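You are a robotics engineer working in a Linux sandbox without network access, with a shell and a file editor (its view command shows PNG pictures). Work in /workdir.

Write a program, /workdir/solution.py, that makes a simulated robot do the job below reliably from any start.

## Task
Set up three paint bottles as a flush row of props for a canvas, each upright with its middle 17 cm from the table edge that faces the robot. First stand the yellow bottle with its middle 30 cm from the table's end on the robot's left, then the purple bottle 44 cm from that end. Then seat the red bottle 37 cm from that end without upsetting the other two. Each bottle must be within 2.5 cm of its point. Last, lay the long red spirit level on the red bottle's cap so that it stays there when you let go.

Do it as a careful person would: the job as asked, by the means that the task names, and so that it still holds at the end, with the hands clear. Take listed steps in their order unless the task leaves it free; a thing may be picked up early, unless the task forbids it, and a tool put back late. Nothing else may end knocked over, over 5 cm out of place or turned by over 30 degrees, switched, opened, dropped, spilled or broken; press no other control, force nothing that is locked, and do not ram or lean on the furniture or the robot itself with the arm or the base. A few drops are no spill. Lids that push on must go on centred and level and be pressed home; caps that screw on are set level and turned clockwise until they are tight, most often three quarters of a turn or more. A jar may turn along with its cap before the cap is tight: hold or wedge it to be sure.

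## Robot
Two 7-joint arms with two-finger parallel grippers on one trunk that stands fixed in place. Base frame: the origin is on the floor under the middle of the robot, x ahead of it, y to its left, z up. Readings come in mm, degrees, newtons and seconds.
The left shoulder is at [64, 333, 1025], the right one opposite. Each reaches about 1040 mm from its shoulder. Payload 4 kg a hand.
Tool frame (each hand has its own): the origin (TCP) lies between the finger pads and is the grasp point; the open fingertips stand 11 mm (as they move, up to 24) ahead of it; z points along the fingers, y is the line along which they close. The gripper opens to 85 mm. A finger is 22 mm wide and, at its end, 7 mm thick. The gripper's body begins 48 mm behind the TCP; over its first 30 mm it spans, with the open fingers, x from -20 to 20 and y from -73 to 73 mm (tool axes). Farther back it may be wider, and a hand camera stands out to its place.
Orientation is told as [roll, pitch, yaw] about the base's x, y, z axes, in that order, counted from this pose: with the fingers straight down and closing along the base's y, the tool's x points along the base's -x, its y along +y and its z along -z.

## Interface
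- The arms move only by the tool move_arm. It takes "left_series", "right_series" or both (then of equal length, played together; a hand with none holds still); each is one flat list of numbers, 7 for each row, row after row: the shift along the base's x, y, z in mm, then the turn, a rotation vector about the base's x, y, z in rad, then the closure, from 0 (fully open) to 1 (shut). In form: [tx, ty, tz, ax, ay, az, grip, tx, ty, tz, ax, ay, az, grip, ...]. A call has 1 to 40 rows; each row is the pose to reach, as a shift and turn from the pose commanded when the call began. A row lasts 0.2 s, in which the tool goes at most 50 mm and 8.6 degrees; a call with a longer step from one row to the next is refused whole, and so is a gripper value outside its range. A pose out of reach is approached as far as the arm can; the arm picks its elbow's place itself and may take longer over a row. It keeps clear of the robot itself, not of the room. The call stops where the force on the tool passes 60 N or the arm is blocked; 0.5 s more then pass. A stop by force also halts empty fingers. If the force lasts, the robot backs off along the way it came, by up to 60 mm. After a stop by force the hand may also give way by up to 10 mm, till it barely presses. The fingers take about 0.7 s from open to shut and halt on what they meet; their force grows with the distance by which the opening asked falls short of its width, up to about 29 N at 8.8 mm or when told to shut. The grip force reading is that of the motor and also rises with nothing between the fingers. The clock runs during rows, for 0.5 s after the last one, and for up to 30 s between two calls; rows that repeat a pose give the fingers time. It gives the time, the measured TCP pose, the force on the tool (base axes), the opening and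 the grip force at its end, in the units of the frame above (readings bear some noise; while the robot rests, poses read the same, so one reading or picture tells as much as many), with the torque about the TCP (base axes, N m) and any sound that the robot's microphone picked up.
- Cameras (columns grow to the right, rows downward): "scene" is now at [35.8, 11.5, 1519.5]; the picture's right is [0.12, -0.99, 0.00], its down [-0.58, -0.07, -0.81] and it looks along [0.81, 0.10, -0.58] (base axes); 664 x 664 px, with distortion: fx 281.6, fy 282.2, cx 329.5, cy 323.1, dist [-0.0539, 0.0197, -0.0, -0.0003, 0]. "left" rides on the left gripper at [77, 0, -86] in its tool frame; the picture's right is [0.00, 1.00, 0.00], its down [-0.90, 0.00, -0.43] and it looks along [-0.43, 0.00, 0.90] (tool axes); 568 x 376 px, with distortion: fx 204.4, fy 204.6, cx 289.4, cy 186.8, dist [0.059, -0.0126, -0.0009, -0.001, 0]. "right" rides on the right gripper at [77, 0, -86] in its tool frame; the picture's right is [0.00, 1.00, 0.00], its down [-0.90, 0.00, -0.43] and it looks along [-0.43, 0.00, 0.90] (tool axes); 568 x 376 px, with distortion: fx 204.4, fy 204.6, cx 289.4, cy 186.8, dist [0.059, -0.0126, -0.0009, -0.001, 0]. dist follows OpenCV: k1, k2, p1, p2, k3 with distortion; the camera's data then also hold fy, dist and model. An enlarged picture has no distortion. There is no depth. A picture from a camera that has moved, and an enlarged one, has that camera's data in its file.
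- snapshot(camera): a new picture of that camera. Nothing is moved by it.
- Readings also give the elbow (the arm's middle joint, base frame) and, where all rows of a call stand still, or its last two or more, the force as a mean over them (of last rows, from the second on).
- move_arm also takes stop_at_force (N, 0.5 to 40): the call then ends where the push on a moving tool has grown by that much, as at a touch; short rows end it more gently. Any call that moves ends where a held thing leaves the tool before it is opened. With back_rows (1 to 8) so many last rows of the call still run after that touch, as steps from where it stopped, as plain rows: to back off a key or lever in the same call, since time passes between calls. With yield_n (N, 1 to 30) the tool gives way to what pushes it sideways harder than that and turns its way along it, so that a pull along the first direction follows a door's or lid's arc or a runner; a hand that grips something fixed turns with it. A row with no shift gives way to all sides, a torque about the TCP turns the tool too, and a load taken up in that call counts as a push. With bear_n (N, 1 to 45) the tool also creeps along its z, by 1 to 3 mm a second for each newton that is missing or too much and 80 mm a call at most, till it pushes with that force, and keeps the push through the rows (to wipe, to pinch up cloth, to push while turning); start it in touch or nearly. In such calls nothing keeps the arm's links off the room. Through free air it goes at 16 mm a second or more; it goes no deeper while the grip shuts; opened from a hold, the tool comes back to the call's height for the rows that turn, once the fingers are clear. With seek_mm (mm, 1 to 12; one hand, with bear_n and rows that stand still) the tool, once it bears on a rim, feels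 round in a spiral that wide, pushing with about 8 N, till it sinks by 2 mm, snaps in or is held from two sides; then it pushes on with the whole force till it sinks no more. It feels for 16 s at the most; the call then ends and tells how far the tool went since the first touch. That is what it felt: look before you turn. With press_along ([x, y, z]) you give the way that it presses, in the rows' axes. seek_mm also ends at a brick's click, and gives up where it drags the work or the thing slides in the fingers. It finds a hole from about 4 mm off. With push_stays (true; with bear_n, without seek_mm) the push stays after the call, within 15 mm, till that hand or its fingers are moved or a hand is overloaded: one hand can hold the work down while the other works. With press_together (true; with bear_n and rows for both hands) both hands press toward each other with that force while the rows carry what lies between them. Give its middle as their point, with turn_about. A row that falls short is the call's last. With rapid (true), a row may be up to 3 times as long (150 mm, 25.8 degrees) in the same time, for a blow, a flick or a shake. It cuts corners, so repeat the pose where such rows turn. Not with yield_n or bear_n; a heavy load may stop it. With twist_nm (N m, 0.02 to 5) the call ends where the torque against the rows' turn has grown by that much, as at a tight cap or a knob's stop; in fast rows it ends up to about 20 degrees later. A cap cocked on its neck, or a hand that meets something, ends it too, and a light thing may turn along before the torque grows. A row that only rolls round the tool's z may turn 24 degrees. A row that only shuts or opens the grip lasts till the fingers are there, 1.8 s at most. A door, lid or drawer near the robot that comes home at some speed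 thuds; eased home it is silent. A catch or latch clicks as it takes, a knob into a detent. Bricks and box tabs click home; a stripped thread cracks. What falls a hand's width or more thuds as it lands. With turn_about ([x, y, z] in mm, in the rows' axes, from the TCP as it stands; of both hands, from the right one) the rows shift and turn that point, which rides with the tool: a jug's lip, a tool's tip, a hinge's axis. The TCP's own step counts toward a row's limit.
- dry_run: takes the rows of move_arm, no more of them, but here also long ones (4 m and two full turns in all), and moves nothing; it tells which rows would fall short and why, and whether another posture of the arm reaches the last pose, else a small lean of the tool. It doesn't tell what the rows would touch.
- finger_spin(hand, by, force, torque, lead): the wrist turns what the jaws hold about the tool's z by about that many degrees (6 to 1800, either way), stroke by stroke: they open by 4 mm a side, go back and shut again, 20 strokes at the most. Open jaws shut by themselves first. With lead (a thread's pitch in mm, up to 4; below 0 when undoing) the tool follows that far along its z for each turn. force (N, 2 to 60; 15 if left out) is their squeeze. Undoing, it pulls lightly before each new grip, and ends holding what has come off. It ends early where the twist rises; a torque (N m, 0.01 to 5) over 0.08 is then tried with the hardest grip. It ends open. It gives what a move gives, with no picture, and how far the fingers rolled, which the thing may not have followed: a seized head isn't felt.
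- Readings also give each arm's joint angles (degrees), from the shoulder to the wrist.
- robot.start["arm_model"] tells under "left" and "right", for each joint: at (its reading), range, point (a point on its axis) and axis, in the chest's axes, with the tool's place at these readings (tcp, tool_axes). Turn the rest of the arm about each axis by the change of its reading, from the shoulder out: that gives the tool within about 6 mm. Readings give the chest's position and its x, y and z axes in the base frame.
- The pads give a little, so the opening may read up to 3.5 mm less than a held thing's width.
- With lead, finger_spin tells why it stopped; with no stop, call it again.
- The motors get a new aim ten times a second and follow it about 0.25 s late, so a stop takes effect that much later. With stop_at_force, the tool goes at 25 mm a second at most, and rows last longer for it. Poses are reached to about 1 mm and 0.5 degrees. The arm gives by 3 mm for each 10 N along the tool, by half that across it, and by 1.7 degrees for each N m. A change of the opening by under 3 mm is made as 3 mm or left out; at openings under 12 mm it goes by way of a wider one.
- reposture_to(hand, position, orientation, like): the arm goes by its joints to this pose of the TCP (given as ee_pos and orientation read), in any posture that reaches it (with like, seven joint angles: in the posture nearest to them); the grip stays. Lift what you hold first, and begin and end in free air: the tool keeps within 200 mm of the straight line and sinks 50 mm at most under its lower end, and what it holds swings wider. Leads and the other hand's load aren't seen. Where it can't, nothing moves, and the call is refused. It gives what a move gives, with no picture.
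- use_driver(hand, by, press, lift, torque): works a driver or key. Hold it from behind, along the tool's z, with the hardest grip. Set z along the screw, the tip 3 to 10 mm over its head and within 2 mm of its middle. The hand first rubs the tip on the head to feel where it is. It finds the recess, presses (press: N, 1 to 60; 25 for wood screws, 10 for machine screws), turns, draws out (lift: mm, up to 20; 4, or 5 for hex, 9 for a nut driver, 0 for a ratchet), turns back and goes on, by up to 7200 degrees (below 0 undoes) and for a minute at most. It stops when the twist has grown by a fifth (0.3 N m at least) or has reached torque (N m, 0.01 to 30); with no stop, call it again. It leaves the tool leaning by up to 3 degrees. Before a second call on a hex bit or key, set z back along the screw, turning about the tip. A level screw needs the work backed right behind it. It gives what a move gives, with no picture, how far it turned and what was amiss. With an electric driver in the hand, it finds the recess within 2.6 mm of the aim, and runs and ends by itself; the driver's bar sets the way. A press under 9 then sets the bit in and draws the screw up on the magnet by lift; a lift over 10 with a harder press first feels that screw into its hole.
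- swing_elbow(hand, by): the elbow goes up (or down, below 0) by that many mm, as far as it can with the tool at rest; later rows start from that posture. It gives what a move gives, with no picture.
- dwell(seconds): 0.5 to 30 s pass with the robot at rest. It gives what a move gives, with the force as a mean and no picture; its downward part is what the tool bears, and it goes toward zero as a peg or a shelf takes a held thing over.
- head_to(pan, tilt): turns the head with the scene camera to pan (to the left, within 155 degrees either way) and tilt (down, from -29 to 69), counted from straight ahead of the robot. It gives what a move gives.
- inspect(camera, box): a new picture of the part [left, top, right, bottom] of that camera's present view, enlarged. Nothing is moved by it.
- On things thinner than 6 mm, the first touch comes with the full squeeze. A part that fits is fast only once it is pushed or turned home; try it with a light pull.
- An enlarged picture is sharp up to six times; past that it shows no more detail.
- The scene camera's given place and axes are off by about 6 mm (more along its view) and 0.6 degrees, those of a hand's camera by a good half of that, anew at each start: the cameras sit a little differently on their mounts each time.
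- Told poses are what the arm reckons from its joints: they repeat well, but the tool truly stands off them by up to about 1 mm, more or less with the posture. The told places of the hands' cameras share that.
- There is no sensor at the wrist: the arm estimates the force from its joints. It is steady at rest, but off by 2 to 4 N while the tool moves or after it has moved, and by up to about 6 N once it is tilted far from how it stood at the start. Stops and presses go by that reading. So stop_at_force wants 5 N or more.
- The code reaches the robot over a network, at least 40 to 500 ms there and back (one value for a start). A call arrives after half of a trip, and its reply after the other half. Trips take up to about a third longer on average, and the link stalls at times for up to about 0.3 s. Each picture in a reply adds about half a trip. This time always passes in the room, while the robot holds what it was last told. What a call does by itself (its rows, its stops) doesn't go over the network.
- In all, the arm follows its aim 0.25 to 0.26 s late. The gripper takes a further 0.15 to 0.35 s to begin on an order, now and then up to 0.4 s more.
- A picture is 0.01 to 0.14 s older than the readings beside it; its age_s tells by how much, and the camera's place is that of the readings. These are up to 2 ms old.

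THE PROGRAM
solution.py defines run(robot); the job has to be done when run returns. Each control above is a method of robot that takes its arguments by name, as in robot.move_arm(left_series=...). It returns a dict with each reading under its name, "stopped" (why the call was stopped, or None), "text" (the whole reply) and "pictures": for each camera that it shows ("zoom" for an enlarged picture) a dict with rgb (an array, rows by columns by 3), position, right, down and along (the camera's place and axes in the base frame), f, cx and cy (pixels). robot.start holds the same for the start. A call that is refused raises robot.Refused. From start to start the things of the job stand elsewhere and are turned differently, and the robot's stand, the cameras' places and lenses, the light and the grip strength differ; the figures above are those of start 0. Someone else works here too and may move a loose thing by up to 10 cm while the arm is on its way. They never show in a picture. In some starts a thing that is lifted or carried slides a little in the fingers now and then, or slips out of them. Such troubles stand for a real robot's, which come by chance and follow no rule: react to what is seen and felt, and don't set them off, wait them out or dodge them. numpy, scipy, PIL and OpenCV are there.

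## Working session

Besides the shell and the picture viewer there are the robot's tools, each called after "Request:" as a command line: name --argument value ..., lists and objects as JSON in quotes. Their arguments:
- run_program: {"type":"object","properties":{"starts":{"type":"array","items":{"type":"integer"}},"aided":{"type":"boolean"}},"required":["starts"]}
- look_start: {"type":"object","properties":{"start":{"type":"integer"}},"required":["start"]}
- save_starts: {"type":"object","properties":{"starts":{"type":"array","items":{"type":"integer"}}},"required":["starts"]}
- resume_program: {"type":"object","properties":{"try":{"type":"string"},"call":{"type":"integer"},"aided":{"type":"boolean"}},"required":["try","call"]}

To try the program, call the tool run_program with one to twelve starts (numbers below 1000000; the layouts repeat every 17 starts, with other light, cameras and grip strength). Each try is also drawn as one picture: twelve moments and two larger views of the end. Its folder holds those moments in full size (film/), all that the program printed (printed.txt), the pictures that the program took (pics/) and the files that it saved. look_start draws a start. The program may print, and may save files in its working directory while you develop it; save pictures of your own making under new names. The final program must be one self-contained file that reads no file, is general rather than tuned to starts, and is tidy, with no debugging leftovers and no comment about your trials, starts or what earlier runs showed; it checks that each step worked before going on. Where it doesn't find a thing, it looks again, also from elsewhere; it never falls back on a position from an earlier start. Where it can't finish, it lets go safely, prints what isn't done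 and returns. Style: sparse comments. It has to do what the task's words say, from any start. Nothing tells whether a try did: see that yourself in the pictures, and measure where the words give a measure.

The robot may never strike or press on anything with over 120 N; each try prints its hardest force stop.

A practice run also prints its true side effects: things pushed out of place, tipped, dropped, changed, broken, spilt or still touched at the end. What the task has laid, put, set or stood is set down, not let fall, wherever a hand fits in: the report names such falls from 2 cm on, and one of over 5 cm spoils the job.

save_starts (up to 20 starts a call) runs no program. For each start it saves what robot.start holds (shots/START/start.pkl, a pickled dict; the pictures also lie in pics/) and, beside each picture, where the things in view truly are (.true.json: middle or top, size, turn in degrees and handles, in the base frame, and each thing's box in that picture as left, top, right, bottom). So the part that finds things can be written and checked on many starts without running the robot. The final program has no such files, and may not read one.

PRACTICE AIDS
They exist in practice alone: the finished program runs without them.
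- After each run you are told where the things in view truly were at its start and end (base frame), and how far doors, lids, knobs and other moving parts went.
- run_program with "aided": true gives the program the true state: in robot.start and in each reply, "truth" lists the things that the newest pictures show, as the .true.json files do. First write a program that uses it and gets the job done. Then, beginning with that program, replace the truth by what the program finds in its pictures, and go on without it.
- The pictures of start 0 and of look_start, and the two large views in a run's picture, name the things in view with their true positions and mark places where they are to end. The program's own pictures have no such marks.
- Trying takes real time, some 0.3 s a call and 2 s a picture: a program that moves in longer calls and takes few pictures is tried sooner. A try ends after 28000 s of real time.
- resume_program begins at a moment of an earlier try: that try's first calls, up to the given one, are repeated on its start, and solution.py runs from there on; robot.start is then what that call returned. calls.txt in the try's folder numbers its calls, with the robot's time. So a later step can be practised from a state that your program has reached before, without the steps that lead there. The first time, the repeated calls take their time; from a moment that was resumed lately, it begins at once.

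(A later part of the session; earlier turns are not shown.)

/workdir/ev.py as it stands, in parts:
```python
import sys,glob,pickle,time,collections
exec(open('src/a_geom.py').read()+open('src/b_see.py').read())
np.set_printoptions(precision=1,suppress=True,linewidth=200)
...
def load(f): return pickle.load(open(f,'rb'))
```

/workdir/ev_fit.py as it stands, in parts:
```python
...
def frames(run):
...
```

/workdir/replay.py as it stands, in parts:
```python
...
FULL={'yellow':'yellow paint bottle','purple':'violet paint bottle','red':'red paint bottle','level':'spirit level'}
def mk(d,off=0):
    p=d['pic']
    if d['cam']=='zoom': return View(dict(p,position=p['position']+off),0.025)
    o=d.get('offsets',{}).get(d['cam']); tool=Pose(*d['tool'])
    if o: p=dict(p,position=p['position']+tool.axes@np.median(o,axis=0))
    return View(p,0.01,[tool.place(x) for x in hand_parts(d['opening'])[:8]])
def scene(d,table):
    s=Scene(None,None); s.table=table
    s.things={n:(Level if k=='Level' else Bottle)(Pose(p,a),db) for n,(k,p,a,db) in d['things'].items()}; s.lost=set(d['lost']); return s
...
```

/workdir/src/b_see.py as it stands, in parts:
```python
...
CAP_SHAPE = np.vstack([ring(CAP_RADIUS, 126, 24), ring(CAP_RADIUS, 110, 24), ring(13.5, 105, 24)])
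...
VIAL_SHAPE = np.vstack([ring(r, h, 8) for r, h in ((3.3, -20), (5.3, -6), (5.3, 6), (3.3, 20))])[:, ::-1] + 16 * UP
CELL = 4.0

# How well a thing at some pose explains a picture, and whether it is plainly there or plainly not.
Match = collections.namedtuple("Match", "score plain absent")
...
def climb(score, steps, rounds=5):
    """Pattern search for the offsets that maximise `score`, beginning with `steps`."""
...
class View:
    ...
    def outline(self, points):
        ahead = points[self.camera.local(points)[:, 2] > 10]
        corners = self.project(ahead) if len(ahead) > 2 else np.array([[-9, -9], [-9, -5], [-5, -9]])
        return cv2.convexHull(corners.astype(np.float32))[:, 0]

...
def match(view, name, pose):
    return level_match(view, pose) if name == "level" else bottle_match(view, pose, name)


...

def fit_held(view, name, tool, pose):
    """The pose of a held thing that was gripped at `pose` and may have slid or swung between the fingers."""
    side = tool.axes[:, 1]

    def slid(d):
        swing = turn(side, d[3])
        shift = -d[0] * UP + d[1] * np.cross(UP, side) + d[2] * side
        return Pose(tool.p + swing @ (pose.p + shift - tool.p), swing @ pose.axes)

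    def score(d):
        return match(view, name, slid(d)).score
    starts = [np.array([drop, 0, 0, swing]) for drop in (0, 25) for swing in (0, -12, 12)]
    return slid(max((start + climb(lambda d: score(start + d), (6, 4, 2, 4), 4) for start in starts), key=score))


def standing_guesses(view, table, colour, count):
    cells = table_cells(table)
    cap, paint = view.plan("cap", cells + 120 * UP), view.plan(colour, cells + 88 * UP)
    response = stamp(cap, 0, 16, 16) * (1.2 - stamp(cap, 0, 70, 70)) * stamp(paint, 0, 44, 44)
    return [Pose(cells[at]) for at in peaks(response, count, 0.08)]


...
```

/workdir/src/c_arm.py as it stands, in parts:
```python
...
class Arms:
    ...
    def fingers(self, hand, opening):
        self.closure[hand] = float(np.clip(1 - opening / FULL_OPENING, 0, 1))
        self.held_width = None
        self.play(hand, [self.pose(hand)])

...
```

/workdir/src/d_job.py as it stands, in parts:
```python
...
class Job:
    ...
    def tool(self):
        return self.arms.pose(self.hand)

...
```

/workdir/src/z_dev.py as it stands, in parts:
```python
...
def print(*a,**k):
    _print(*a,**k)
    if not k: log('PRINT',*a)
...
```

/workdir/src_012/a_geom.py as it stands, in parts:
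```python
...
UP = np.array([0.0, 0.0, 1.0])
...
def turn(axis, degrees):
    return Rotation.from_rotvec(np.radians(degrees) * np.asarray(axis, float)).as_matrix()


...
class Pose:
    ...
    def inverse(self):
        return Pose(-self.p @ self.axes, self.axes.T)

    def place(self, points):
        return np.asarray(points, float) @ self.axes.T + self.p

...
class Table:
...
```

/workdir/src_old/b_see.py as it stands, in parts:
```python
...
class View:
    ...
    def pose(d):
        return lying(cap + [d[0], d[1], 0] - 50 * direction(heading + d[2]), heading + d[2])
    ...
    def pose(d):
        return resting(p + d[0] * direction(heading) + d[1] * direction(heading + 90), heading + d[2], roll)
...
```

View /workdir/v/a.jpg

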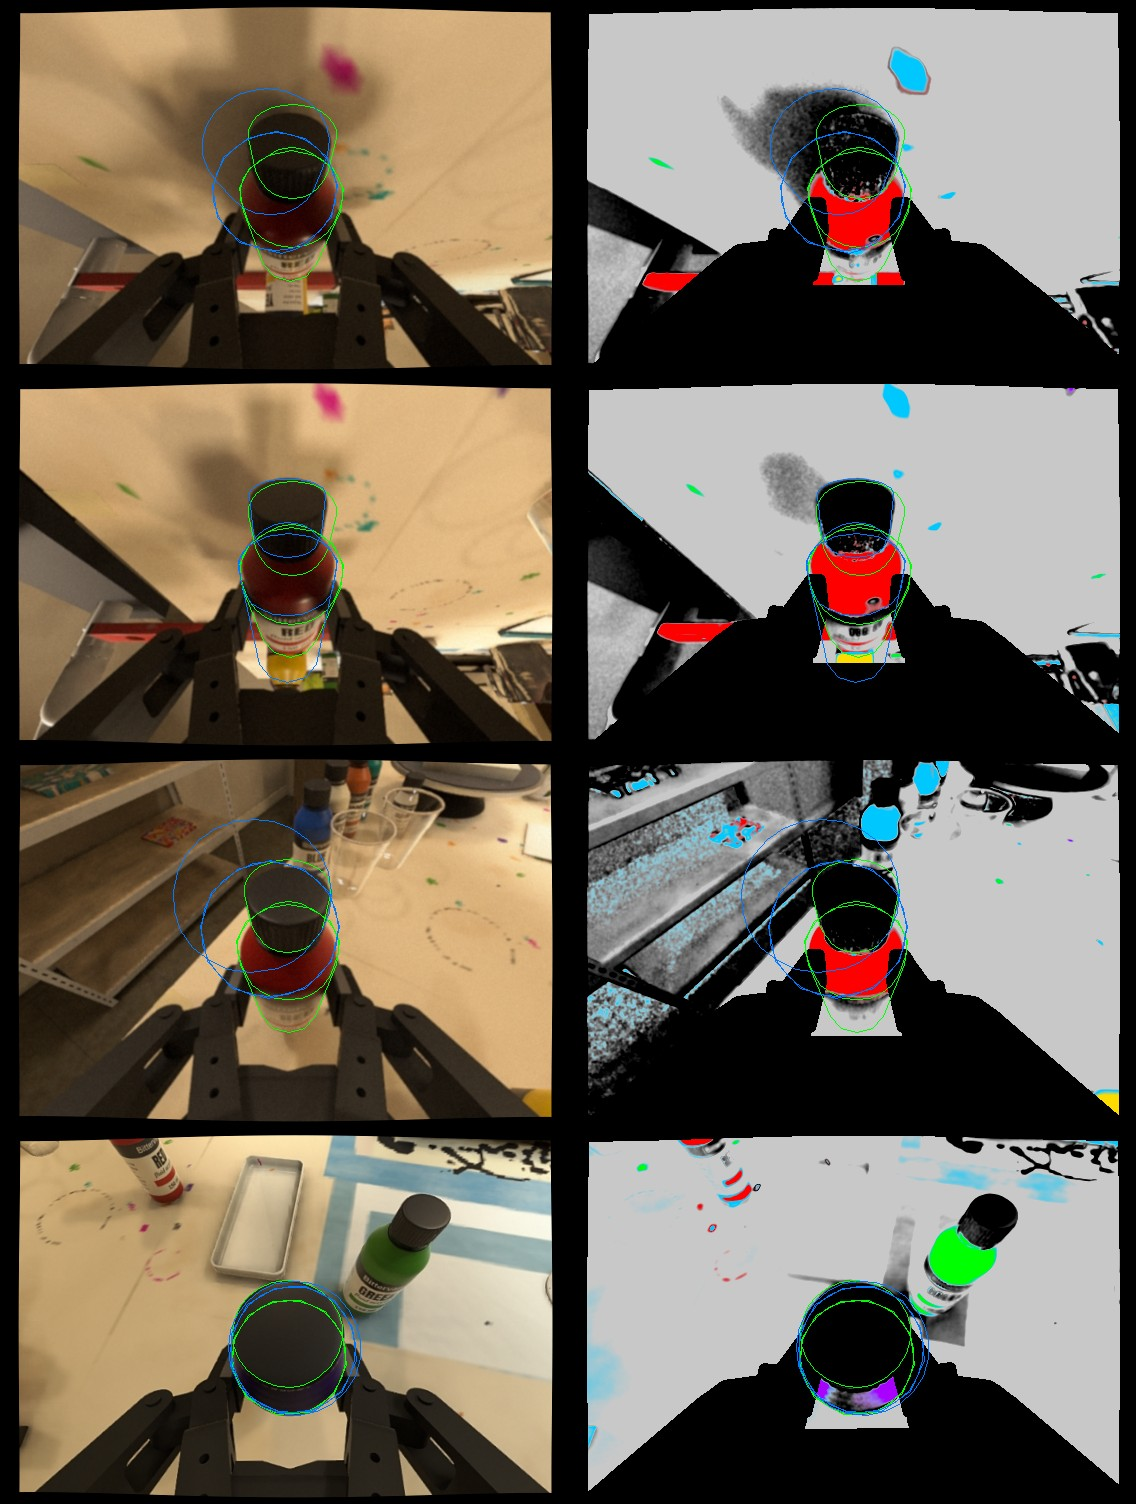

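```bash
cd /workdir && python - <<'E'
import re
s=open('src/b_see.py').read()
old=s[s.index('def fit_held'):s.index('def standing_guesses')]
new='''def fit_held(view, name, tool, pose):
    """The pose of a held thing that was gripped at `pose` and may have slid down or swung between the fingers."""
    side = tool.axes[:, 1]

    def slid(d):
        swing = turn(side, d[3])
        shift = -d[0] * UP + d[1] * np.cross(UP, side) + d[2] * side
        return Pose(tool.p + swing @ (pose.p + shift - tool.p), swing @ pose.axes)

    def score(d):
        unlikely = max(0, -d[0] - 3) + max(0, abs(d[2]) - 3) + PRIOR * abs(d[1]) + PRIOR2 * abs(d[3])
        return match(view, name, slid(d)).score - 100 * unlikely
    starts = [np.array([drop, 0, 0, swing]) for drop in (0, 25) for swing in (0, -12, 12)]
    return slid(max((start + climb(lambda d: score(start + d), (6, 4, 2, 4), 4) for start in starts), key=score))


'''
open('src/b_see.py','w').write(s.replace(old,new).replace('CELL = 4.0\n','CELL = 4.0\nimport os;PRIOR=float(os.environ.get("P1",0));PRIOR2=float(os.environ.get("P2",0))\n'))
E
time OMP_NUM_THREADS=1 P1=0.1 P2=0.05 python ev_fit.py 'runs/009*' 'runs/01[1256]*'
```

```text
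bottle 277 [1.3, 4.8, 6.1] first>8: 45
  worst [(7.1, 5.0, 13.3, '016_start30/v083'), (7.2, 5.1, 14.3, '016_start30/v350'), (7.3, 4.3, 8.9, '015_start30/v159'), (8.2, 0.2, 4.9, '009_start23/v045'), (9.2, 1.0, 10.7, '015_start30/v115'), (9.8, 0.3, 10.9, '015_start30/v308'), (10.7, 0.8, 11.4, '015_start30/v093'), (18.4, 46.3, 29.2, '012_start40/v043')]
  slid [(0.2, 9.6, 9.4), (0.5, 36.0, 36.4), (0.6, 10.2, 9.7), (0.7, 9.4, 9.5), (0.8, 6.3, 7.7), (1.0, 36.6, 36.1), (1.3, 6.9, 7.1), (1.4, 43.0, 43.5), (1.6, 46.3, 45.9), (1.9, 46.4, 45.3), (2.0, 46.4, 45.6), (2.0, 46.3, 44.9), (2.2, 43.8, 42.7), (2.6, 45.7, 45.3), (4.2, 46.2, 42.9), (7.2, 5.1, 14.3), (18.4, 46.3, 29.2)]
  still [(9.2, 1.0, 10.7, '015_start30/v115'), (9.8, 0.3, 10.9, '015_start30/v308'), (10.7, 0.8, 11.4, '015_start30/v093')]
level 95 [1.6, 3.6, 4.2] first>8: 0
  worst [(3.7, 0.5, 4.0, '012_start35/v088'), (3.9, 1.0, 3.0, '009_start24/v086'), (4.0, 0.5, 4.2, '012_start37/v090'), (4.1, 0.5, 4.2, '011_start28/v093'), (4.2, 0.6, 3.9, '011_start22/v087'), (4.3, 11.5, 15.5, '009_start23/v092'), (4.7, 0.4, 4.8, '009_start20/v089'), (4.9, 1.1, 6.0, '009_start28/v171')]
  slid [(1.0, 8.8, 9.1), (1.3, 8.5, 8.1), (3.0, 5.5, 5.4), (4.3, 11.5, 15.5)]
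  still []
real	2m27.211s
user	4m42.013s
sys	0m3.172s
```

```bash
cd /workdir && cat > ev_first.py <<'E'
from replay import *
from ev_fit import frames
def one(c):
    name,f0,fs=c
    if name=='level': return None
    d=pickle.load(open(f0,'rb')); s=scene(d,Table(*d['table'])); tool=Pose(*d['tool']); t=s.things[name]
    grip=tool.inverse()@t.pose; grip.p[1]-=tool.inverse().place(t.middle)[1]
    seen=tool.inverse()@fit_held(mk(d),name,tool,tool@grip); dv=(seen.place(t.mark)-grip.place(t.mark))@tool.axes.T
    tr=np.array(d['last'][FULL[name]][0])-(tool@grip).place([0,0,62]) if FULL[name] in d['last'] else None
    return round(float(np.linalg.norm(dv)),1),f0[5:-4],name,dv,t.upright,round(float(np.degrees(np.arcsin(-tool.axes[2,2])))),tr
if __name__=='__main__':
    import multiprocessing as mp
    C=sum((frames(r) for a in sys.argv[1:] for r in sorted(glob.glob(a))),[])
    with mp.Pool(2) as p: R=[r for r in p.map(one,C) if r]
    R.sort(key=lambda r:r[0]); print(len(R),np.percentile([r[0] for r in R],[50,75,90]))
    for r in R[-24:]: print(*r)
E
time OMP_NUM_THREADS=1 P1=0.1 P2=0.05 python ev_first.py 'runs/009*' 'runs/01[1256]*'
```

```text
128 [2. 4. 9.]
7.3 015_start30/v091 red [-3.  5.  4.] False 60 [-0. -3. -1.]
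7.3 015_start30/v201 red [-4.  5.  4.] False 60 [ 0. -4. -1.]
8.1 015_start30/v240 red [-4.  5.  5.] False 60 [ 0. -4. -1.]
8.4 015_start30/v135 red [-3.  6.  5.] False 60 [-0. -4. -1.]
8.7 015_start30/v284 red [-4.  6.  5.] False 60 [ 0. -3. -1.]
8.7 015_start30/v328 red [-4.  5.  6.] False 60 [ 1. -3. -0.]
8.7 016_start30/v265 red [-3.  6.  6.] False 60 [-0. -2. -0.]
8.9 016_start30/v081 red [-3.  6.  6.] False 60 [-0. -3. -1.]
9.2 015_start30/v047 red [-3.  6.  7.] False 60 [-0. -3. -0.]
9.2 015_start30/v157 red [-3.  6.  7.] False 60 [-0. -3. -0.]
9.2 016_start30/v297 red [-4.  6.  6.] False 60 [ 0. -5. -1.]
9.8 015_start30/v069 red [-3.  6.  7.] False 60 [-0. -3. -1.]
9.8 015_start30/v262 red [-4.  7.  6.] False 60 [ 0. -3. -1.]
10.3 016_start30/v314 red [-4.  8.  5.] False 60 [ 0. -1. -1.]
10.4 016_start30/v137 red [-3.  7.  7.] False 60 [ 0. -3. -1.]
10.5 015_start30/v179 red [-4.  7.  7.] False 60 [-0. -3. -1.]
10.7 016_start30/v169 red [-3.  7.  7.] False 60 [ 1. -3. -1.]
11.0 016_start30/v371 red [-4.  7.  8.] False 60 [-0. -4. -0.]
11.5 015_start30/v218 red [-4.  8.  7.] False 60 [ 0. -2. -1.]
11.7 016_start30/v104 red [-3.  7.  9.] False 60 [-0. -3. -1.]
11.7 016_start30/v346 red [-4.  7.  8.] False 59 [ 0. -5. -2.]
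12.5 016_start30/v201 red [-4.  8.  9.] False 60 [-0. -3. -0.]
20.3 016_start30/v233 red [-6. 12. 15.] False 60 [-0. -4. -0.]
20.8 016_start30/v403 red [-6. 12. 16.] False 60 [ 0. -4. -1.]
real	0m43.837s
user	1m25.702s
sys	0m0.821s
```

```bash
cd /workdir && cat > ev_cap.py <<'E'
from replay import *
from ev_fit import frames
def one(c):
    name,f0,fs=c
    if name=='level': return None
    d=pickle.load(open(f0,'rb')); s=scene(d,Table(*d['table'])); tool=Pose(*d['tool']); t=s.things[name]
    grip=tool.inverse()@t.pose; grip.p[1]-=tool.inverse().place(t.middle)[1]
    v=mk(d); m=np.zeros_like(v.seen); cv2.fillConvexPoly(m,np.round(v.outline((tool@grip).place(CAP_SHAPE))).astype(np.int32),1)
    m=cv2.erode(m,np.ones((15,15)))*v.seen
    return (*np.round(np.percentile(v.light[m>0],[50,90]),2),f0[5:-4])
if __name__=='__main__':
    import multiprocessing as mp
    C=sum((frames(r) for a in sys.argv[1:] for r in sorted(glob.glob(a))),[])
    with mp.Pool(2) as p: R=[r for r in p.map(one,C) if r]
    R.sort(); print(len(R),np.percentile([r[0] for r in R],[10,50,75,90,100]).tolist(),np.percentile([r[1] for r in R],[10,50,75,90,100]).tolist())
    for r in R[-8:]: print(*r)
    d=pickle.load(open('runs/016_start30/v233.pkl','rb')); v=mk(d); print(np.round(v.light[70:200:12,150:330:12],2).tolist())
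E
OMP_NUM_THREADS=1 python ev_cap.py 'runs/009*' 'runs/01[12]*' | cut -c1-1500
```

```text
98 [0.24, 0.295, 0.33, 0.35, 0.37] [0.277, 0.36, 0.4075, 0.44, 0.49]
0.35 0.44 011_start30/v043
0.35 0.44 012_start30/v043
0.35 0.45 009_start26/v061
0.36 0.45 011_start11/v019
0.36 0.45 011_start21/v019
0.36 0.45 012_start33/v039
0.36 0.48 012_start40/v019
0.37 0.46 012_start21/v019
[[0.800000011920929, 0.8100000023841858, 0.7200000286102295, 0.6899999976158142, 0.6800000071525574, 0.6700000166893005, 0.6700000166893005, 0.6299999952316284, 0.6299999952316284, 0.6200000047683716, 0.6299999952316284, 0.6399999856948853, 0.6299999952316284, 0.6600000262260437, 0.6700000166893005], [0.6899999976158142, 0.7300000190734863, 0.7099999785423279, 0.6399999856948853, 0.6200000047683716, 0.6200000047683716, 0.6100000143051147, 0.5799999833106995, 0.5799999833106995, 0.5899999737739563, 0.6100000143051147, 0.6299999952316284, 0.6200000047683716, 0.6000000238418579, 0.6399999856948853], [0.5299999713897705, 0.6100000143051147, 0.6600000262260437, 0.5799999833106995, 0.5, 0.47999998927116394, 0.47999998927116394, 0.46000000834465027, 0.44999998807907104, 0.4399999976158142, 0.4300000071525574, 0.5199999809265137, 0.5400000214576721, 0.5299999713897705, 0.6399999856948853], [0.5400000214576721, 0.5099999904632568, 0.5799999833106995, 0.5600000023841858, 0.4699999988079071, 0.44999998807907104, 0.44999998807907104, 0.4300000071525574, 0.4000000059604645, 0.38999998569488525, 0.36000001430511475, 0.3799999952316284, 0.44999998807907104, 0.46000000834465027, 0.5699999928474426], [0.5799999833106995, 0.5099999904632568, 0.5099999904632568, 0.5199999809265137, 0.4699999988079071, 0.44999998807907104, 0.4399999976158142, 0.41999998688697815, 0.3700000047683716, 0.3400000035762787, 0.23999999463558197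, 0.17000000178813934, 0.18000000715255737, 0.30000001192092896, 0.50999999
```

```bash
cd /workdir && python - <<'E'
s=open('src/b_see.py').read()
s=s.replace('import os;PRIOR=float(os.environ.get("P1",0));PRIOR2=float(os.environ.get("P2",0))\n','')
s=s.replace('''        unlikely = max(0, -d[0] - 3) + max(0, abs(d[2]) - 3) + PRIOR * abs(d[1]) + PRIOR2 * abs(d[3])
        return match(view, name, slid(d)).score - 100 * unlikely
''','''        impossible = max(0, -d[0] - 3) + max(0, abs(d[2]) - 3)
        return match(view, name, slid(d)).score - 100 * impossible - 10 * abs(d[1]) - 5 * abs(d[3])
''')
open('src/b_see.py','w').write(s)
E
sh build.sh src/z_dev.py; grep -n "PRIOR" solution.py; cat fake.py
```

```text
"""Kinematic stand-in for the robot with perfect sight, to exercise the planners."""
import sys,glob,re,ast,copy,time,io,contextlib
exec(''.join(open(f'src/{n}.py').read() for n in ('a_geom','b_see','c_arm','d_job')))
np.set_printoptions(precision=0,suppress=True,linewidth=200)
TN={'yellow','purple','red','level'}
def layouts():
    out={}
    for f in sorted(glob.glob('runs/0[01][189]_*/log.txt')):
        s=int(re.search(r'start(\d+)',f)[1])%17; txt=open(f).read(); m=re.search(r'TABLE (\[.*?\]) \S+ .*?(\{.*\})',txt)
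        if not m: continue
        T={}
        for n,p,yaw in re.findall(r' T (\w+) (\[.*?\]) (\S+)',txt): T.setdefault(n,(ast.literal_eval(p),float(yaw)))
        c=np.round(np.array(ast.literal_eval(m[1]))/10)*10
        out[s]=(c,T,{k:v for k,v in ast.literal_eval(m[2]).items() if k not in TN})
    return out
def world(L):
    c,T,by=L; w={}
    for n,(p,yaw) in T.items(): w[n]=Level(resting(np.array([p[0],p[1],900.]),yaw,0)) if n=='level' else Bottle(Pose([p[0],p[1],900]))
    for n,p in by.items(): w[n]=Bottle(Pose([p[0],p[1],900]))
    return Table(c,0),w
class Fake:
    class Refused(Exception): pass
    def __init__(s,table,w):
        s.table,s.w=table,w; s.tool={h:rest_pose(h) for h in SIDE}; s.op={h:85. for h in SIDE}; s.held=None; s.bad=[]; s.takes=[]; s.min=99; s.hook=None; s.dry=0; s.start=s.state()
    def state(s,stopped=None):
        r={'stopped':stopped}
        for h in SIDE:
            r[h+'_ee_pos']=s.tool[h].p; r[h+'_orientation']=Rotation.from_matrix(s.tool[h].axes@TOOL_AT_ZERO).as_euler('xyz',degrees=True); r[h+'_gripper_width']=s.op[h]; r[h+'_joint angles']=[0]*7
        return r
    def dwell(s,seconds): return s.state()
    def reposture_to(s,hand,**k): s.tool[hand]=rest_pose(hand); return s.state()
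    def rows(s,k):
        h='left' if 'left_series' in k else 'right'; t=s.tool[h]
        return h,[(Pose(t.p+r[:3],Rotation.from_rotvec(r[3:6]).as_matrix()@t.axes),r[6]) for r in np.reshape(k[h+'_series'],(-1,7))]
    def dry_run(s,**k):
        h,rows=s.rows(k); s.dry+=1
        return {'text':'ok' if all(reachable(h,p,17) for p,_ in rows) else 'fall short'}
    def move_arm(s,stop_at_force=None,**k):
        h,rows=s.rows(k)
        for pose,g in rows:
            if not reachable(h,pose,17) and np.linalg.norm(pose.backed(310).p-shoulder(h))>700: s.bad.append('reach'); return s.state()
            want=85*(1-g)
            if s.held and want>s.w[s.held[0]].width:
                t=s.w[s.held[0]]; low=t.pose.place(t.surface)[:,2].min()
                if abs(low-900)>1.5 and not(s.held[0]=='level' and abs(low-1026)<1.5 and apart(t.middle,s.w['red'].middle)<8): s.bad.append('drop')
                s.held=None
            if g==1 and not s.held:
                n=min(s.w,key=lambda n:s.w[n].distance(pose.p[None])[0])
                if s.w[n].distance(pose.p[None])[0]<8: s.held=(n,pose.inverse()@s.w[n].pose); s.takes.append([n[0]+h[0],round(pose.p[2]-900),round(np.degrees(np.arcsin(-pose.axes[2,2]))),round(wrap(facing(pose))),0])
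            s.op[h]=s.w[s.held[0]].width if s.held else want
            stop=None
            if s.held:
                t=s.w[s.held[0]]; low=(pose@s.held[1]).place(t.surface)[:,2].min()
                floor=1026 if s.held[0]=='level' and t.middle[2]>1030 and apart(t.middle,s.w['red'].middle)<14 else 900
                if low<floor-0.5:
                    pose=pose.raised(floor-low); stop='touch'
                    if not stop_at_force: s.bad.append('ram')
                t.pose=pose@s.held[1]; s.takes[-1][-1]=max(s.takes[-1][-1],round(low-900))
            others=[t for n,t in s.w.items() if not s.held or n!=s.held[0]]
            c=hand_clearance(s.op[h],[s.tool[h],pose],others+[s.table])
            if s.held: c=min(c,clearance(s.held[1].place(s.w[s.held[0]].surface),[s.tool[h],pose],[t for t in others if not(s.held[0]=='level' and t is s.w['red'] and s.w['level'].middle[2]>1030)]))
            s.min=min(s.min,c)
            if c<0: s.bad.append('hit')
            s.tool[h]=pose
            if stop: return s.state(stop)
        return s.state()
def sync(sc,skip=None):
    for n,t in sc.robot.w.items():
        if n!=skip: sc.things[n]=copy.deepcopy(t); sc.lost.discard(n)
def _survey(s): s.scene.table=s.robot.table; s.surveyed=True; sync(s.scene)
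def _over(s): s.park(); sync(s.scene)
def _look(s,hand,target=None): sync(s); return s.things.get(target)
def _see(s): sync(s.scene,s.load.name); return s.tool@s.load.grip,0
Job.survey=_survey; Job.overview=_over; Scene.look=_look; Job.see_load=_see; Scene.hand_view=lambda s,h:None
def fit_held(v,n,tool,pose): return pose
def play(table,w,hook=None):
    r=Fake(table,w); j=Job(r); out=io.StringIO(); t0=time.process_time()
    if hook:
        st=j.step
        def step(): hook(j,r); return st()
        j.step=step
    with contextlib.redirect_stdout(out): j.do()
    ok=all(w[n].upright and apart(w[n].middle,table.goal(n))<13 for n in ROW) and w['level'].middle[2]>1030
    return ok,sorted(set(r.bad)),round(r.min,1),r.takes,sorted(set(out.getvalue().split('\n'))-{''}),round(time.process_time()-t0,1),r.dry
def free(w,n,t,table,gap=8):
    return clearance(t.surface,[t.pose],[o for k,o in w.items() if k!=n])>gap and min(table.coordinates(t.middle))>30
def case(a):
    mode,s,seed=a; rng=np.random.default_rng(seed*100+s); table,w=world(LAY[s]); info=[]
    when=rng.integers(4); n=['yellow','purple','red','level'][when]
    if mode=='any': when=rng.integers(4)
    def hook(j,r):
        if info or (j.surveyed and 4-len(j.undone()) or 0)<when: return
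        for _ in range(200):
            t=copy.deepcopy(w[n]); d=direction(rng.uniform(0,360))*rng.uniform(30,100)
            if mode=='fall':
                if n=='level': t=Level(resting(t.underside+d,t.heading+rng.uniform(-40,40),rng.choice([0,90])))
                else:
                    p=t.pose.p+rng.uniform(0,0.8)*(table.goal(n)-t.pose.p); hd=heading_of(d); t=Bottle(lying(p+d+24.5*UP,hd))
            else: t.pose=t.pose.moved(d)
            if free(w,n,t,table): break
        w[n].pose=t.pose; info.append((n,int(when),np.round(t.middle[:2]).tolist(),round(t.heading if n=='level' else heading_of(t.pose.axes[:,2])),t.upright))
        if j.surveyed: sync(j.scene)
    return a,info,play(table,w,None if mode=='plain' else hook)
LAY=layouts()
if __name__=='__main__':
    import multiprocessing as mp
    mode=sys.argv[1]; N=int(sys.argv[2]); v=len(sys.argv)>3; n=good=0
    with mp.Pool() as p:
        for a,info,r in p.imap(case,[(mode,s,k) for k in range(N) for s in sorted(LAY)]):
            n+=1; good+=r[0] and not r[1]
            if v or not r[0] or r[1] or r[4]: print(a,info,*[x if k!=3 else x[:8] for k,x in enumerate(r)],flush=True)
    print(good,'of',n)
```

Request:
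resume_program --try "012_start30" --call 128 --aided true

```text
start 30: the program ran to its end; ended at 925 s after 337 calls; force stops 0; side effects: none; picture: runs/017_start30/film.png
truly, at the start (base frame, mm): yellow paint bottle middle [682.0, 220.0, 961.0], turned -90.0 degrees; island front edge top [605.0, -360.0, 900.0], turned -90.0 degrees; violet paint bottle middle [696.0, -139.0, 961.0], turned -164.0 degrees; red paint bottle middle [906.0, 66.0, 961.0], turned 83.0 degrees; spirit level middle [572.0, 0.0, 926.0], turned -90.0 degrees; lid middle [906.0, 66.0, 1018.0], turned 83.0 degrees; lid middle [696.0, -139.0, 1018.0], turned -164.0 degrees
truly, at the end (base frame, mm): yellow paint bottle middle [651.0, 80.0, 961.0], turned -94.0 degrees; island front edge top [605.0, -360.0, 900.0], turned -90.0 degrees; violet paint bottle middle [650.0, -72.0, 961.0], turned -136.0 degrees; red paint bottle middle [650.0, 242.0, 961.0], turned -24.0 degrees; spirit level middle [536.0, 4.0, 911.0], turned -90.0 degrees; lid middle [650.0, 242.0, 1018.0], turned -24.0 degrees; green rag middle [814.0, -704.0, 1007.0], its own corners [[902.0, -690.0, 911.0], [722.0, -707.0, 922.0], [739.0, -708.0, 962.0], [868.0, -733.0, 988.0]], 10% lying open
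truly, parts that move: left island drawer slides from 0 (shut) to 400 (open) mm: 0 at the start, 0 to 0 on the way, 0 at the end
Trouble: it slipped out of the fingers
Trouble: the red slid in the fingers
Trouble: the red isn't where it was
Trouble: the red isn't where it was
Trouble: the red isn't where it was
Trouble: the red isn't where it was
Trouble: the red isn't where it was
Trouble: the red isn't where it was
Trouble: the red isn't where it was
Trouble: the red isn't where it was
Trouble: the red isn't where it was
Trouble: the red isn't where it was
Trouble: the red isn't where it was
Trouble: the red isn't where it was
Not done: red, level
```

```bash
cd /workdir && grep -v -E "dry_run" runs/017_start30/log.txt | sed -n 95,215p | cut -c1-190
```

```text
      T red [650.0, 242.0, 1004.0] -23.0 0
49 snapshot left
      load slide 5.8 mid [651.7, 242.4, 1009.8]
>> put []
50 move_arm left 349.1 [642.2, 236.8, 964.7] [-0.2, 59.9, -150.3] w 47.6 F [-5.2, -2.6, 0.3] J [60, 38, 39, 112, 82, 28, -135] stopped in row 11 (left hand): the force on the tool changed by
      T red [650.0, 243.0, 962.0] -23.0 0
51 move_arm left 350.4 [642.2, 236.8, 964.7] [-0.2, 59.9, -150.3] w 56.0 F [-5.4, -2.6, 0.8] J [60, 38, 39, 112, 82, 28, -135]  
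      T red [650.0, 243.0, 961.0] -23.0 0
52 move_arm left 351.7 [641.7, 236.9, 964.6] [-0.2, 59.9, -150.3] w 73.2 F [-5.6, -3.1, 0.8] J [60, 38, 39, 112, 82, 28, -136]  
53 move_arm left 354.4 [571.0, 195.1, 1012.4] [-0.1, 59.9, -150.3] w 73.2 F [-5.8, -1.2, -0.7] J [69, 28, 35, 114, 71, 42, -126]  
54 dwell left 356.1 [571.2, 195.3, 1012.2] [-0.2, 59.9, -150.4] w 73.2 F [-5.9, -1.3, -0.7] J [69, 28, 35, 114, 71, 42, -126]  
55 snapshot left
      see red thorough ([651.4, 242.8, 962.0], 'up', 5)  belief [651.4, 242.8, 962.0]
>> clear_away ['level']
56 move_arm left 359.6 [570.6, 195.7, 1140.2] [-0.1, 59.8, -150.3] w 73.2 F [-4.1, -3.9, -0.5] J [69, 15, 32, 102, 60, 56, -101]  
57 move_arm left 363.3 [440.2, 600.1, 1209.5] [0.3, 25.1, -160.0] w 73.2 F [-2.3, -1.4, -2.0] J [75, -30, 74, 79, 36, 83, -13]  
58 reposture_to left 369.4 [439.9, 599.8, 1209.5] [-0.1, 25.1, -160.1] w 73.2 F [-2.3, -4.2, 1.2] J [-41, 4, 1, 78, -9, 75, 22]  
59 move_arm right 374.3 [480.3, -49.0, 1139.1] [0.0, 28.0, -177.7] w 85.2 F [0.3, 1.5, 0.1] J [10, 15, -47, 83, 35, 71, -59]  
60 move_arm right 376.4 [480.6, -48.7, 1011.4] [0.1, 27.9, -178.2] w 85.2 F [2.0, 0.2, 0.7] J [13, 21, -43, 101, 46, 53, -75]  
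61 snapshot right
      see level thorough ([517.7, -48.0, 911.0], 'LYING', 4)  belief [517.7, -48.0, 911.0]
62 move_arm right 378.3 [480.5, -48.7, 1011.9] [0.1, 27.9, -178.3] w 74.4 F [2.0, 0.0, 0.7] J [13, 21, -43, 101, 46, 53, -75]  
63 move_arm right 379.8 [492.1, -48.9, 975.1] [-0.3, 28.0, -179.9] w 74.4 F [0.5, 1.2, 1.1] J [16, 24, -39, 103, 50, 49, -81]  
64 snapshot right
      see level thorough ([517.2, -48.0, 911.0], 'LYING', 4)  belief [517.2, -48.0, 911.0]
65 move_arm right 382.3 [517.8, -47.0, 927.5] [0.3, 28.0, -179.5] w 74.4 F [0.4, 0.2, -0.3] J [18, 30, -34, 104, 57, 45, -86]  
>> take ['level']
66 move_arm right 384.4 [517.3, -47.6, 927.3] [0.3, 27.9, -179.5] w 52.0 F [0.1, -0.7, 0.6] J [18, 30, -34, 104, 57, 45, -86]  
      T level [516.0, -47.0, 911.0] -179.0 90
67 snapshot right
68 move_arm right 386.2 [517.3, -47.4, 941.9] [0.2, 27.9, -179.5] w 52.0 F [1.0, 0.6, -4.5] J [16, 29, -37, 103, 56, 47, -84]  
      T level [516.0, -47.0, 926.0] -179.0 90
69 snapshot right
      load slide 1.0 mid [516.4, -47.5, 925.1]
70 move_arm right 389.7 [517.4, -47.9, 1099.0] [0.2, 27.9, -179.5] w 52.0 F [1.1, 0.3, -3.6] J [11, 21, -45, 84, 40, 67, -63]  
      T level [516.0, -47.0, 1082.0] -179.0 90
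      T level [517.0, -47.0, 1082.0] -179.0 90
71 snapshot right
      see yellow  ([654.4, 77.6, 962.0], 'up', 6)  belief [654.4, 77.6, 962.0]
      see purple  ([646.1, -104.2, 962.0], 'up', 5)  belief [646.1, -104.2, 962.0]
      load slide 1.8 mid [516.5, -47.5, 1081.2]
72 move_arm right 395.9 [536.2, 3.2, 1097.6] [0.1, 28.3, -90.2] w 52.0 F [1.4, 2.1, -3.9] J [-11, 47, -79, 65, 30, 76, 37]  
      T level [536.0, 3.0, 1082.0] -90.0 90
73 snapshot right
      see yellow  ([656.9, 78.6, 962.0], 'up', 5)  belief [656.9, 78.6, 962.0]
      load slide 1.3 mid [536.7, 2.1, 1081.5]
>> put []
74 move_arm right 404.6 [536.4, 3.6, 926.7] [0.1, 28.0, -90.1] w 52.0 F [0.2, 1.0, -1.8] J [-13, 56, -71, 85, 38, 53, 35] stopped in row 36 (right hand): the force on the tool changed by as 
      T level [536.0, 4.0, 911.0] -90.0 90
75 move_arm right 405.9 [536.6, 3.6, 926.9] [0.1, 28.1, -90.1] w 59.5 F [0.5, 1.3, 0.6] J [-13, 56, -71, 85, 38, 53, 35]  
76 move_arm right 407.2 [536.5, 3.6, 926.7] [0.1, 28.0, -90.1] w 76.8 F [0.5, 1.3, 0.6] J [-13, 56, -71, 85, 38, 53, 35]  
77 move_arm right 409.9 [535.9, -42.0, 1010.6] [0.1, 28.1, -90.1] w 76.8 F [0.6, 1.0, -0.7] J [-20, 50, -77, 80, 31, 64, 40]  
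78 dwell right 411.6 [536.0, -41.8, 1010.5] [0.1, 28.1, -90.1] w 76.8 F [0.6, 1.1, -0.7] J [-20, 50, -77, 80, 31, 64, 40]  
79 snapshot right
      see level thorough ([539.9, 3.4, 911.0], 'LYING', 4)  belief [539.9, 3.4, 911.0]
>> stand_bottle ['purple']
80 move_arm right 415.2 [536.1, -41.8, 1140.4] [0.1, 28.1, -90.1] w 76.8 F [0.9, 1.4, -0.5] J [-15, 44, -80, 61, 26, 83, 41]  
81 move_arm right 420.1 [439.7, -599.1, 1209.8] [-0.3, 25.0, 159.7] w 76.8 F [0.1, 1.3, 1.0] J [-100, 19, -84, 76, 19, 76, 0]  
82 reposture_to right 424.6 [440.0, -600.4, 1210.0] [-0.1, 24.9, 159.9] w 76.8 F [0.4, -0.4, 0.0] J [-45, 4, -4, 77, -9, 75, 22]  
83 move_arm right 429.1 [571.0, -132.4, 1139.5] [0.3, 45.9, -158.5] w 76.8 F [0.2, 0.7, -1.0] J [-12, 5, -35, 102, 8, 28, -7]  
84 move_arm right 431.2 [571.0, -132.7, 1026.6] [-0.4, 46.1, -159.5] w 76.8 F [0.4, 1.5, -0.3] J [9, 12, -14, 117, 31, 6, -30]  
85 snapshot right
      see level  ([538.6, 0.9, 911.0], 'LYING', 5)  belief [539.9, 3.4, 911.0]
      see yellow  ([655.7, 80.3, 962.0], 'up', 5)  belief [656.9, 78.6, 962.0]
      see purple thorough ([646.8, -102.2, 962.0], 'up', 5)  belief [646.8, -102.2, 962.0]
86 move_arm right 433.3 [570.9, -132.6, 1026.5] [-0.4, 46.1, -159.5] w 85.2 F [0.6, 1.7, -0.4] J [9, 12, -14, 117, 31, 6, -30]  
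87 move_arm right 435.0 [598.9, -120.8, 997.7] [0.2, 45.9, -158.6] w 85.2 F [0.0, 0.8, 0.0] J [18, 17, -3, 115, 34, 2, -33]  
88 snapshot right
      see level  ([536.6, 3.4, 911.0], 'LYING', 4)  belief [539.9, 3.4, 911.0]
      see yellow  ([654.2, 81.1, 962.0], 'up', 5)  belief [654.2, 81.1, 962.0]
      see purple thorough ([645.3, -100.2, 962.0], 'up', 4)  belief [645.3, -100.2, 962.0]
89 move_arm right 437.9 [634.4, -105.0, 960.3] [0.2, 45.9, -158.6] w 85.2 F [0.4, 2.0, -0.6] J [25, 25, 5, 112, 33, -3, -33]  
>> take ['purple']
90 move_arm right 439.9 [634.1, -105.2, 960.6] [0.3, 46.2, -158.9] w 48.0 F [0.7, 1.7, -0.4] J [26, 25, 7, 112, 32, -4, -34]  
      T purple [644.0, -100.0, 962.0] -129.0 0
91 snapshot right
92 move_arm right 442.3 [633.9, -105.1, 1006.2] [0.3, 46.1, -158.9] w 48.0 F [0.8, 2.3, -2.6] J [17, 21, -6, 108, 32, 6, -32]  
      T purple [644.0, -100.0, 1007.0] -129.0 0
93 snapshot right
      load slide 0.4 mid [645.3, -100.5, 1007.3]
94 move_arm right 444.6 [640.0, -75.7, 1003.8] [-0.2, 46.3, -166.0] w 48.0 F [1.2, 1.9, -0.9] J [38, 23, 12, 105, 38, 9, -50]  
      T purple [650.0, -72.0, 1005.0] -136.0 0
      T purple [650.0, -73.0, 1005.0] -136.0 0
95 snapshot right
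      load slide 1.1 mid [651.8, -72.5, 1006.1]
>> put []
96 move_arm right 448.6 [640.4, -75.9, 960.8] [-0.2, 46.3, -166.0] w 48.0 F [0.1, 0.9, -0.9] J [45, 28, 24, 109, 38, 0, -53] stopped in row 12 (right hand): the force on the tool changed by 
      T purple [651.0, -72.0, 962.0] -136.0 0
97 move_arm right 449.9 [639.5, -75.9, 960.7] [-0.1, 46.3, -166.0] w 56.4 F [0.6, 1.2, -1.4] J [46, 28, 24, 109, 38, 0, -53]  
      T purple [650.0, -72.0, 961.0] -136.0 0
98 move_arm right 451.4 [639.5, -75.9, 960.8] [-0.1, 46.3, -166.0] w 73.6 F [0.6, 1.3, -1.5] J [46, 28, 24, 109, 38, 0, -53]  
99 move_arm right 454.1 [573.7, -92.8, 1027.1] [-0.4, 46.0, -166.2] w 73.6 F [1.8, 1.5, 0.4] J [49, 14, 22, 114, 37, 10, -50]  
100 dwell right 455.9 [573.8, -92.9, 1026.3] [-0.4, 46.0, -166.2] w 73.6 F [1.9, 1.5, 0.4] J [49, 14, 22, 114, 37, 10, -50]  
101 snapshot right
      see level  ([537.9, 4.4, 911.0], 'LYING', 5)  belief [539.9, 3.4, 911.0]
      see yellow  ([653.9, 80.3, 962.0], 'up', 5)  belief [654.2, 81.1, 962.0]
      see purple thorough ([651.8, -73.0, 962.0], 'up', 5)  belief [651.8, -73.0, 962.0]
>> stand_bottle ['red']
102 move_arm right 459.7 [573.5, -93.2, 1140.1] [-0.5, 46.0, -166.3] w 73.6 F [1.1, 2.1, 0.1] J [39, 6, 8, 100, 21, 31, -31]  
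103 move_arm right 464.3 [440.1, -600.3, 1210.1] [-0.1, 25.0, 159.7] w 73.6 F [0.3, 0.7, 0.6] J [4, 4, 51, 79, -14, 76, 26]  
104 reposture_to right 467.6 [440.1, -600.7, 1210.0] [0.1, 25.2, 159.9] w 73.6 F [1.0, 1.6, 0.4] J [-39, 4, 3, 78, -10, 75, 22]  
105 move_arm left 471.2 [563.1, 255.8, 1139.4] [0.0, 53.8, 171.6] w 73.2 F [-3.2, -0.3, 0.7] J [-20, -4, -26, 116, -13, 14, 13]  
106 move_arm left 473.4 [563.2, 255.8, 1015.9] [0.0, 54.2, 171.6] w 73.2 F [-3.0, -2.2, 0.9] J [-7, 9, -17, 132, -10, -16, 11]  
107 snapshot left
      see level  ([536.9, 1.9, 911.0], 'LYING', 5)  belief [539.9, 3.4, 911.0]
      see yellow  ([653.9, 75.6, 962.0], 'up', 5)  belief [654.2, 81.1, 962.0]
      see red thorough ([652.2, 241.3, 962.0], 'up', 5)  belief [652.2, 241.3, 962.0]
108 move_arm left 475.6 [563.4, 255.7, 1016.6] [0.0, 54.3, 171.6] w 85.2 F [-2.9, -2.1, 0.7] J [-7, 9, -17, 132, -10, -16, 11]  
109 move_arm left 477.4 [596.4, 250.0, 991.8] [0.1, 53.7, 171.6] w 85.2 F [-3.6, -1.3, -0.6] J [-4, 16, -15, 129, -12, -19, 14]  
110 snapshot left
      see red thorough ([650.9, 241.6, 962.0], 'up', 4)  belief [650.9, 241.6, 962.0]
111 move_arm left 480.3 [639.3, 242.8, 959.8] [0.0, 54.2, 171.5] w 85.2 F [-2.9, -1.6, -0.3] J [-2, 25, -13, 124, -12, -24, 14]  
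>> take ['red']
112 move_arm left 482.5 [639.7, 243.0, 960.2] [0.0, 54.2, 171.5] w 46.4 F [-5.2, -0.3, -0.7] J [-2, 25, -13, 124, -12, -23, 14]  
      T red [650.0, 242.0, 962.0] -24.0 0
113 snapshot left
114 move_arm left 485.0 [639.8, 242.4, 1007.0] [0.2, 54.3, 171.6] w 46.4 F [-3.8, -2.1, -0.1] J [-1, 18, -12, 121, -14, -14, 16]  
      T red [651.0, 241.0, 962.0] -25.0 0
115 snapshot left
      load slide 46.7 mid [651.3, 240.7, 962.1]
PRINT Trouble: the red slid in the fingers
```

```bash
cd /workdir && grep -v -E "dry_run" runs/017_start30/log.txt | sed -n 215,275p | cut -c1-190
```

```text
PRINT Trouble: the red slid in the fingers
>> free_hand []
116 dwell left 487.7 [639.7, 242.5, 1007.0] [0.3, 54.3, 171.7] w 46.4 F [-4.1, -2.1, 1.5] J [-1, 18, -12, 121, -14, -14, 16]  
>> put_back []
117 move_arm left 489.0 [639.5, 242.6, 1007.0] [0.2, 54.6, 171.6] w 46.4 F [-3.1, -2.5, -0.2] J [-1, 19, -12, 121, -14, -14, 15] stopped in row 3 (left hand): the force on the tool changed b
      T red [650.0, 241.0, 962.0] -25.0 0
118 move_arm left 490.3 [639.4, 242.7, 1007.0] [0.2, 54.6, 171.8] w 46.4 F [-4.7, -1.2, 0.3] J [-1, 18, -11, 121, -14, -15, 15] stopped in row 3 (left hand): the force on the tool changed by
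      T red [650.0, 242.0, 962.0] -24.0 0
      T red [650.0, 241.0, 962.0] -24.0 0
119 snapshot left
      load slide 46.2 mid [651.0, 241.3, 962.7]
120 move_arm left 492.5 [639.5, 242.5, 1007.1] [0.2, 54.1, 171.8] w 56.0 F [-4.4, -0.9, -1.2] J [0, 18, -11, 121, -15, -13, 16]  
      T red [650.0, 242.0, 961.0] -24.0 0
121 move_arm left 493.8 [639.3, 243.4, 1007.4] [0.2, 54.1, 171.8] w 72.8 F [-5.1, -1.9, -0.9] J [0, 18, -11, 121, -14, -13, 16]  
122 move_arm left 496.6 [562.4, 253.6, 1062.1] [0.0, 54.7, 171.6] w 72.8 F [-3.2, -1.6, -0.4] J [-5, 3, -14, 128, -11, -5, 11]  
>> overview []
123 move_arm left 498.7 [562.1, 253.1, 1139.8] [0.0, 54.6, 171.6] w 72.8 F [-4.3, 0.2, -1.9] J [-7, -4, -15, 118, -6, 12, 6]  
124 move_arm left 502.0 [441.2, 601.0, 1209.7] [-0.1, 25.0, -160.1] w 72.8 F [-1.7, -2.8, -1.9] J [-24, 4, 19, 78, -11, 75, 24]  
125 reposture_to left 503.9 [440.2, 600.4, 1209.6] [-0.2, 25.0, -160.2] w 72.8 F [-2.6, -1.2, -0.1] J [-40, 4, 1, 77, -9, 75, 22]  
127 inspect zoom
      see level thorough ([528.9, 1.1, 926.0], 'up', 21)  belief [528.9, 1.1, 926.0]
      see yellow thorough ([652.7, 78.3, 962.0], 'up', 24)  belief [654.2, 81.1, 962.0]
      see purple thorough ([652.8, -72.0, 962.0], 'up', 24)  belief [651.8, -73.0, 962.0]
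      see red thorough None LOST belief [650.6, 241.1, 1008.9]
129 inspect zoom
      see level  ([530.8, 1.7, 926.0], 'up', 21)  belief [528.9, 1.1, 926.0]
      see yellow  ([655.7, 75.1, 962.0], 'up', 24)  belief [654.2, 81.1, 962.0]
      see purple  ([655.3, -75.5, 962.0], 'up', 24)  belief [651.8, -73.0, 962.0]
      see red thorough None LOST belief [650.6, 241.1, 1008.9]
131 inspect zoom
      see level  ([523.7, 7.0, 926.0], 'up', 21)  belief [523.7, 7.0, 926.0]
      see yellow  ([645.7, 80.6, 962.0], 'up', 24)  belief [654.2, 81.1, 962.0]
      see purple  ([646.3, -68.5, 962.0], 'up', 24)  belief [651.8, -73.0, 962.0]
      see red thorough None LOST belief [650.6, 241.1, 1008.9]
133 inspect zoom
      see level  ([531.6, -0.4, 926.0], 'up', 21)  belief [523.7, 7.0, 926.0]
      see yellow  ([655.2, 77.3, 962.0], 'up', 24)  belief [654.2, 81.1, 962.0]
      see purple  ([656.3, -73.5, 962.0], 'up', 24)  belief [651.8, -73.0, 962.0]
      see red thorough None LOST belief [650.6, 241.1, 1008.9]
134 move_arm left 516.1 [582.2, 172.0, 1159.8] [0.2, 40.2, 179.9] w 72.8 F [-4.1, -1.6, -0.5] J [-5, 9, -36, 91, 31, 49, -43]  
135 snapshot left
      see yellow  ([653.2, 78.3, 962.0], 'up', 6)  belief [654.2, 81.1, 962.0]
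      see purple  ([651.6, -73.2, 962.0], 'up', 7)  belief [651.8, -73.0, 962.0]
      see red thorough ([642.6, 232.6, 1008.9], 'up', 5)  belief [642.6, 232.6, 1008.9]
>> stand_bottle ['red']
136 move_arm left 521.6 [555.0, 248.1, 1062.8] [-0.2, 53.9, 170.2] w 72.8 F [-3.4, -2.4, 0.2] J [-64, 20, -89, 127, 102, 25, -95]  
137 snapshot left
      see level  ([547.7, 7.4, 926.0], 'up', 6)  belief [547.7, 7.4, 926.0]
      see yellow  ([651.7, 79.6, 962.0], 'up', 5)  belief [654.2, 81.1, 962.0]
      see red thorough None  belief [642.6, 232.6, 1008.9]
PRINT Trouble: the red isn't where it was
>> free_hand []
138 dwell left 523.8 [555.2, 247.6, 1063.2] [-0.1, 53.9, 170.2] w 72.8 F [-3.1, -2.3, 0.0] J [-63, 20, -89, 127, 102, 25, -95]  
>> overview []
139 move_arm left 525.2 [554.4, 247.8, 1139.4] [-0.1, 53.8, 170.3] w 72.8 F [-3.9, 0.5, -1.4] J [-74, 26, -109, 116, 75, 37, -66]  
140 move_arm left 528.5 [440.5, 599.5, 1210.6] [0.0, 24.9, -160.0] w 72.8 F [-0.3, -2.8, -0.8] J [-91, 40, -114, 76, 53, 94, -25]  
141 reposture_to left 534.4 [440.7, 600.0, 1210.0] [0.1, 24.7, -160.0] w 72.8 F [-1.7, -2.3, -1.5] J [-46, 5, -5, 77, -8, 76, 21]  
143 inspect zoom
      see level thorough ([528.8, 1.3, 926.0], 'up', 21)  belief [547.7, 7.4, 926.0]
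      see yellow thorough ([652.2, 78.1, 962.0], 'up', 24)  belief [654.2, 81.1, 962.0]
      see purple thorough ([651.6, -72.0, 962.0], 'up', 24)  belief [651.8, -73.0, 962.0]
```

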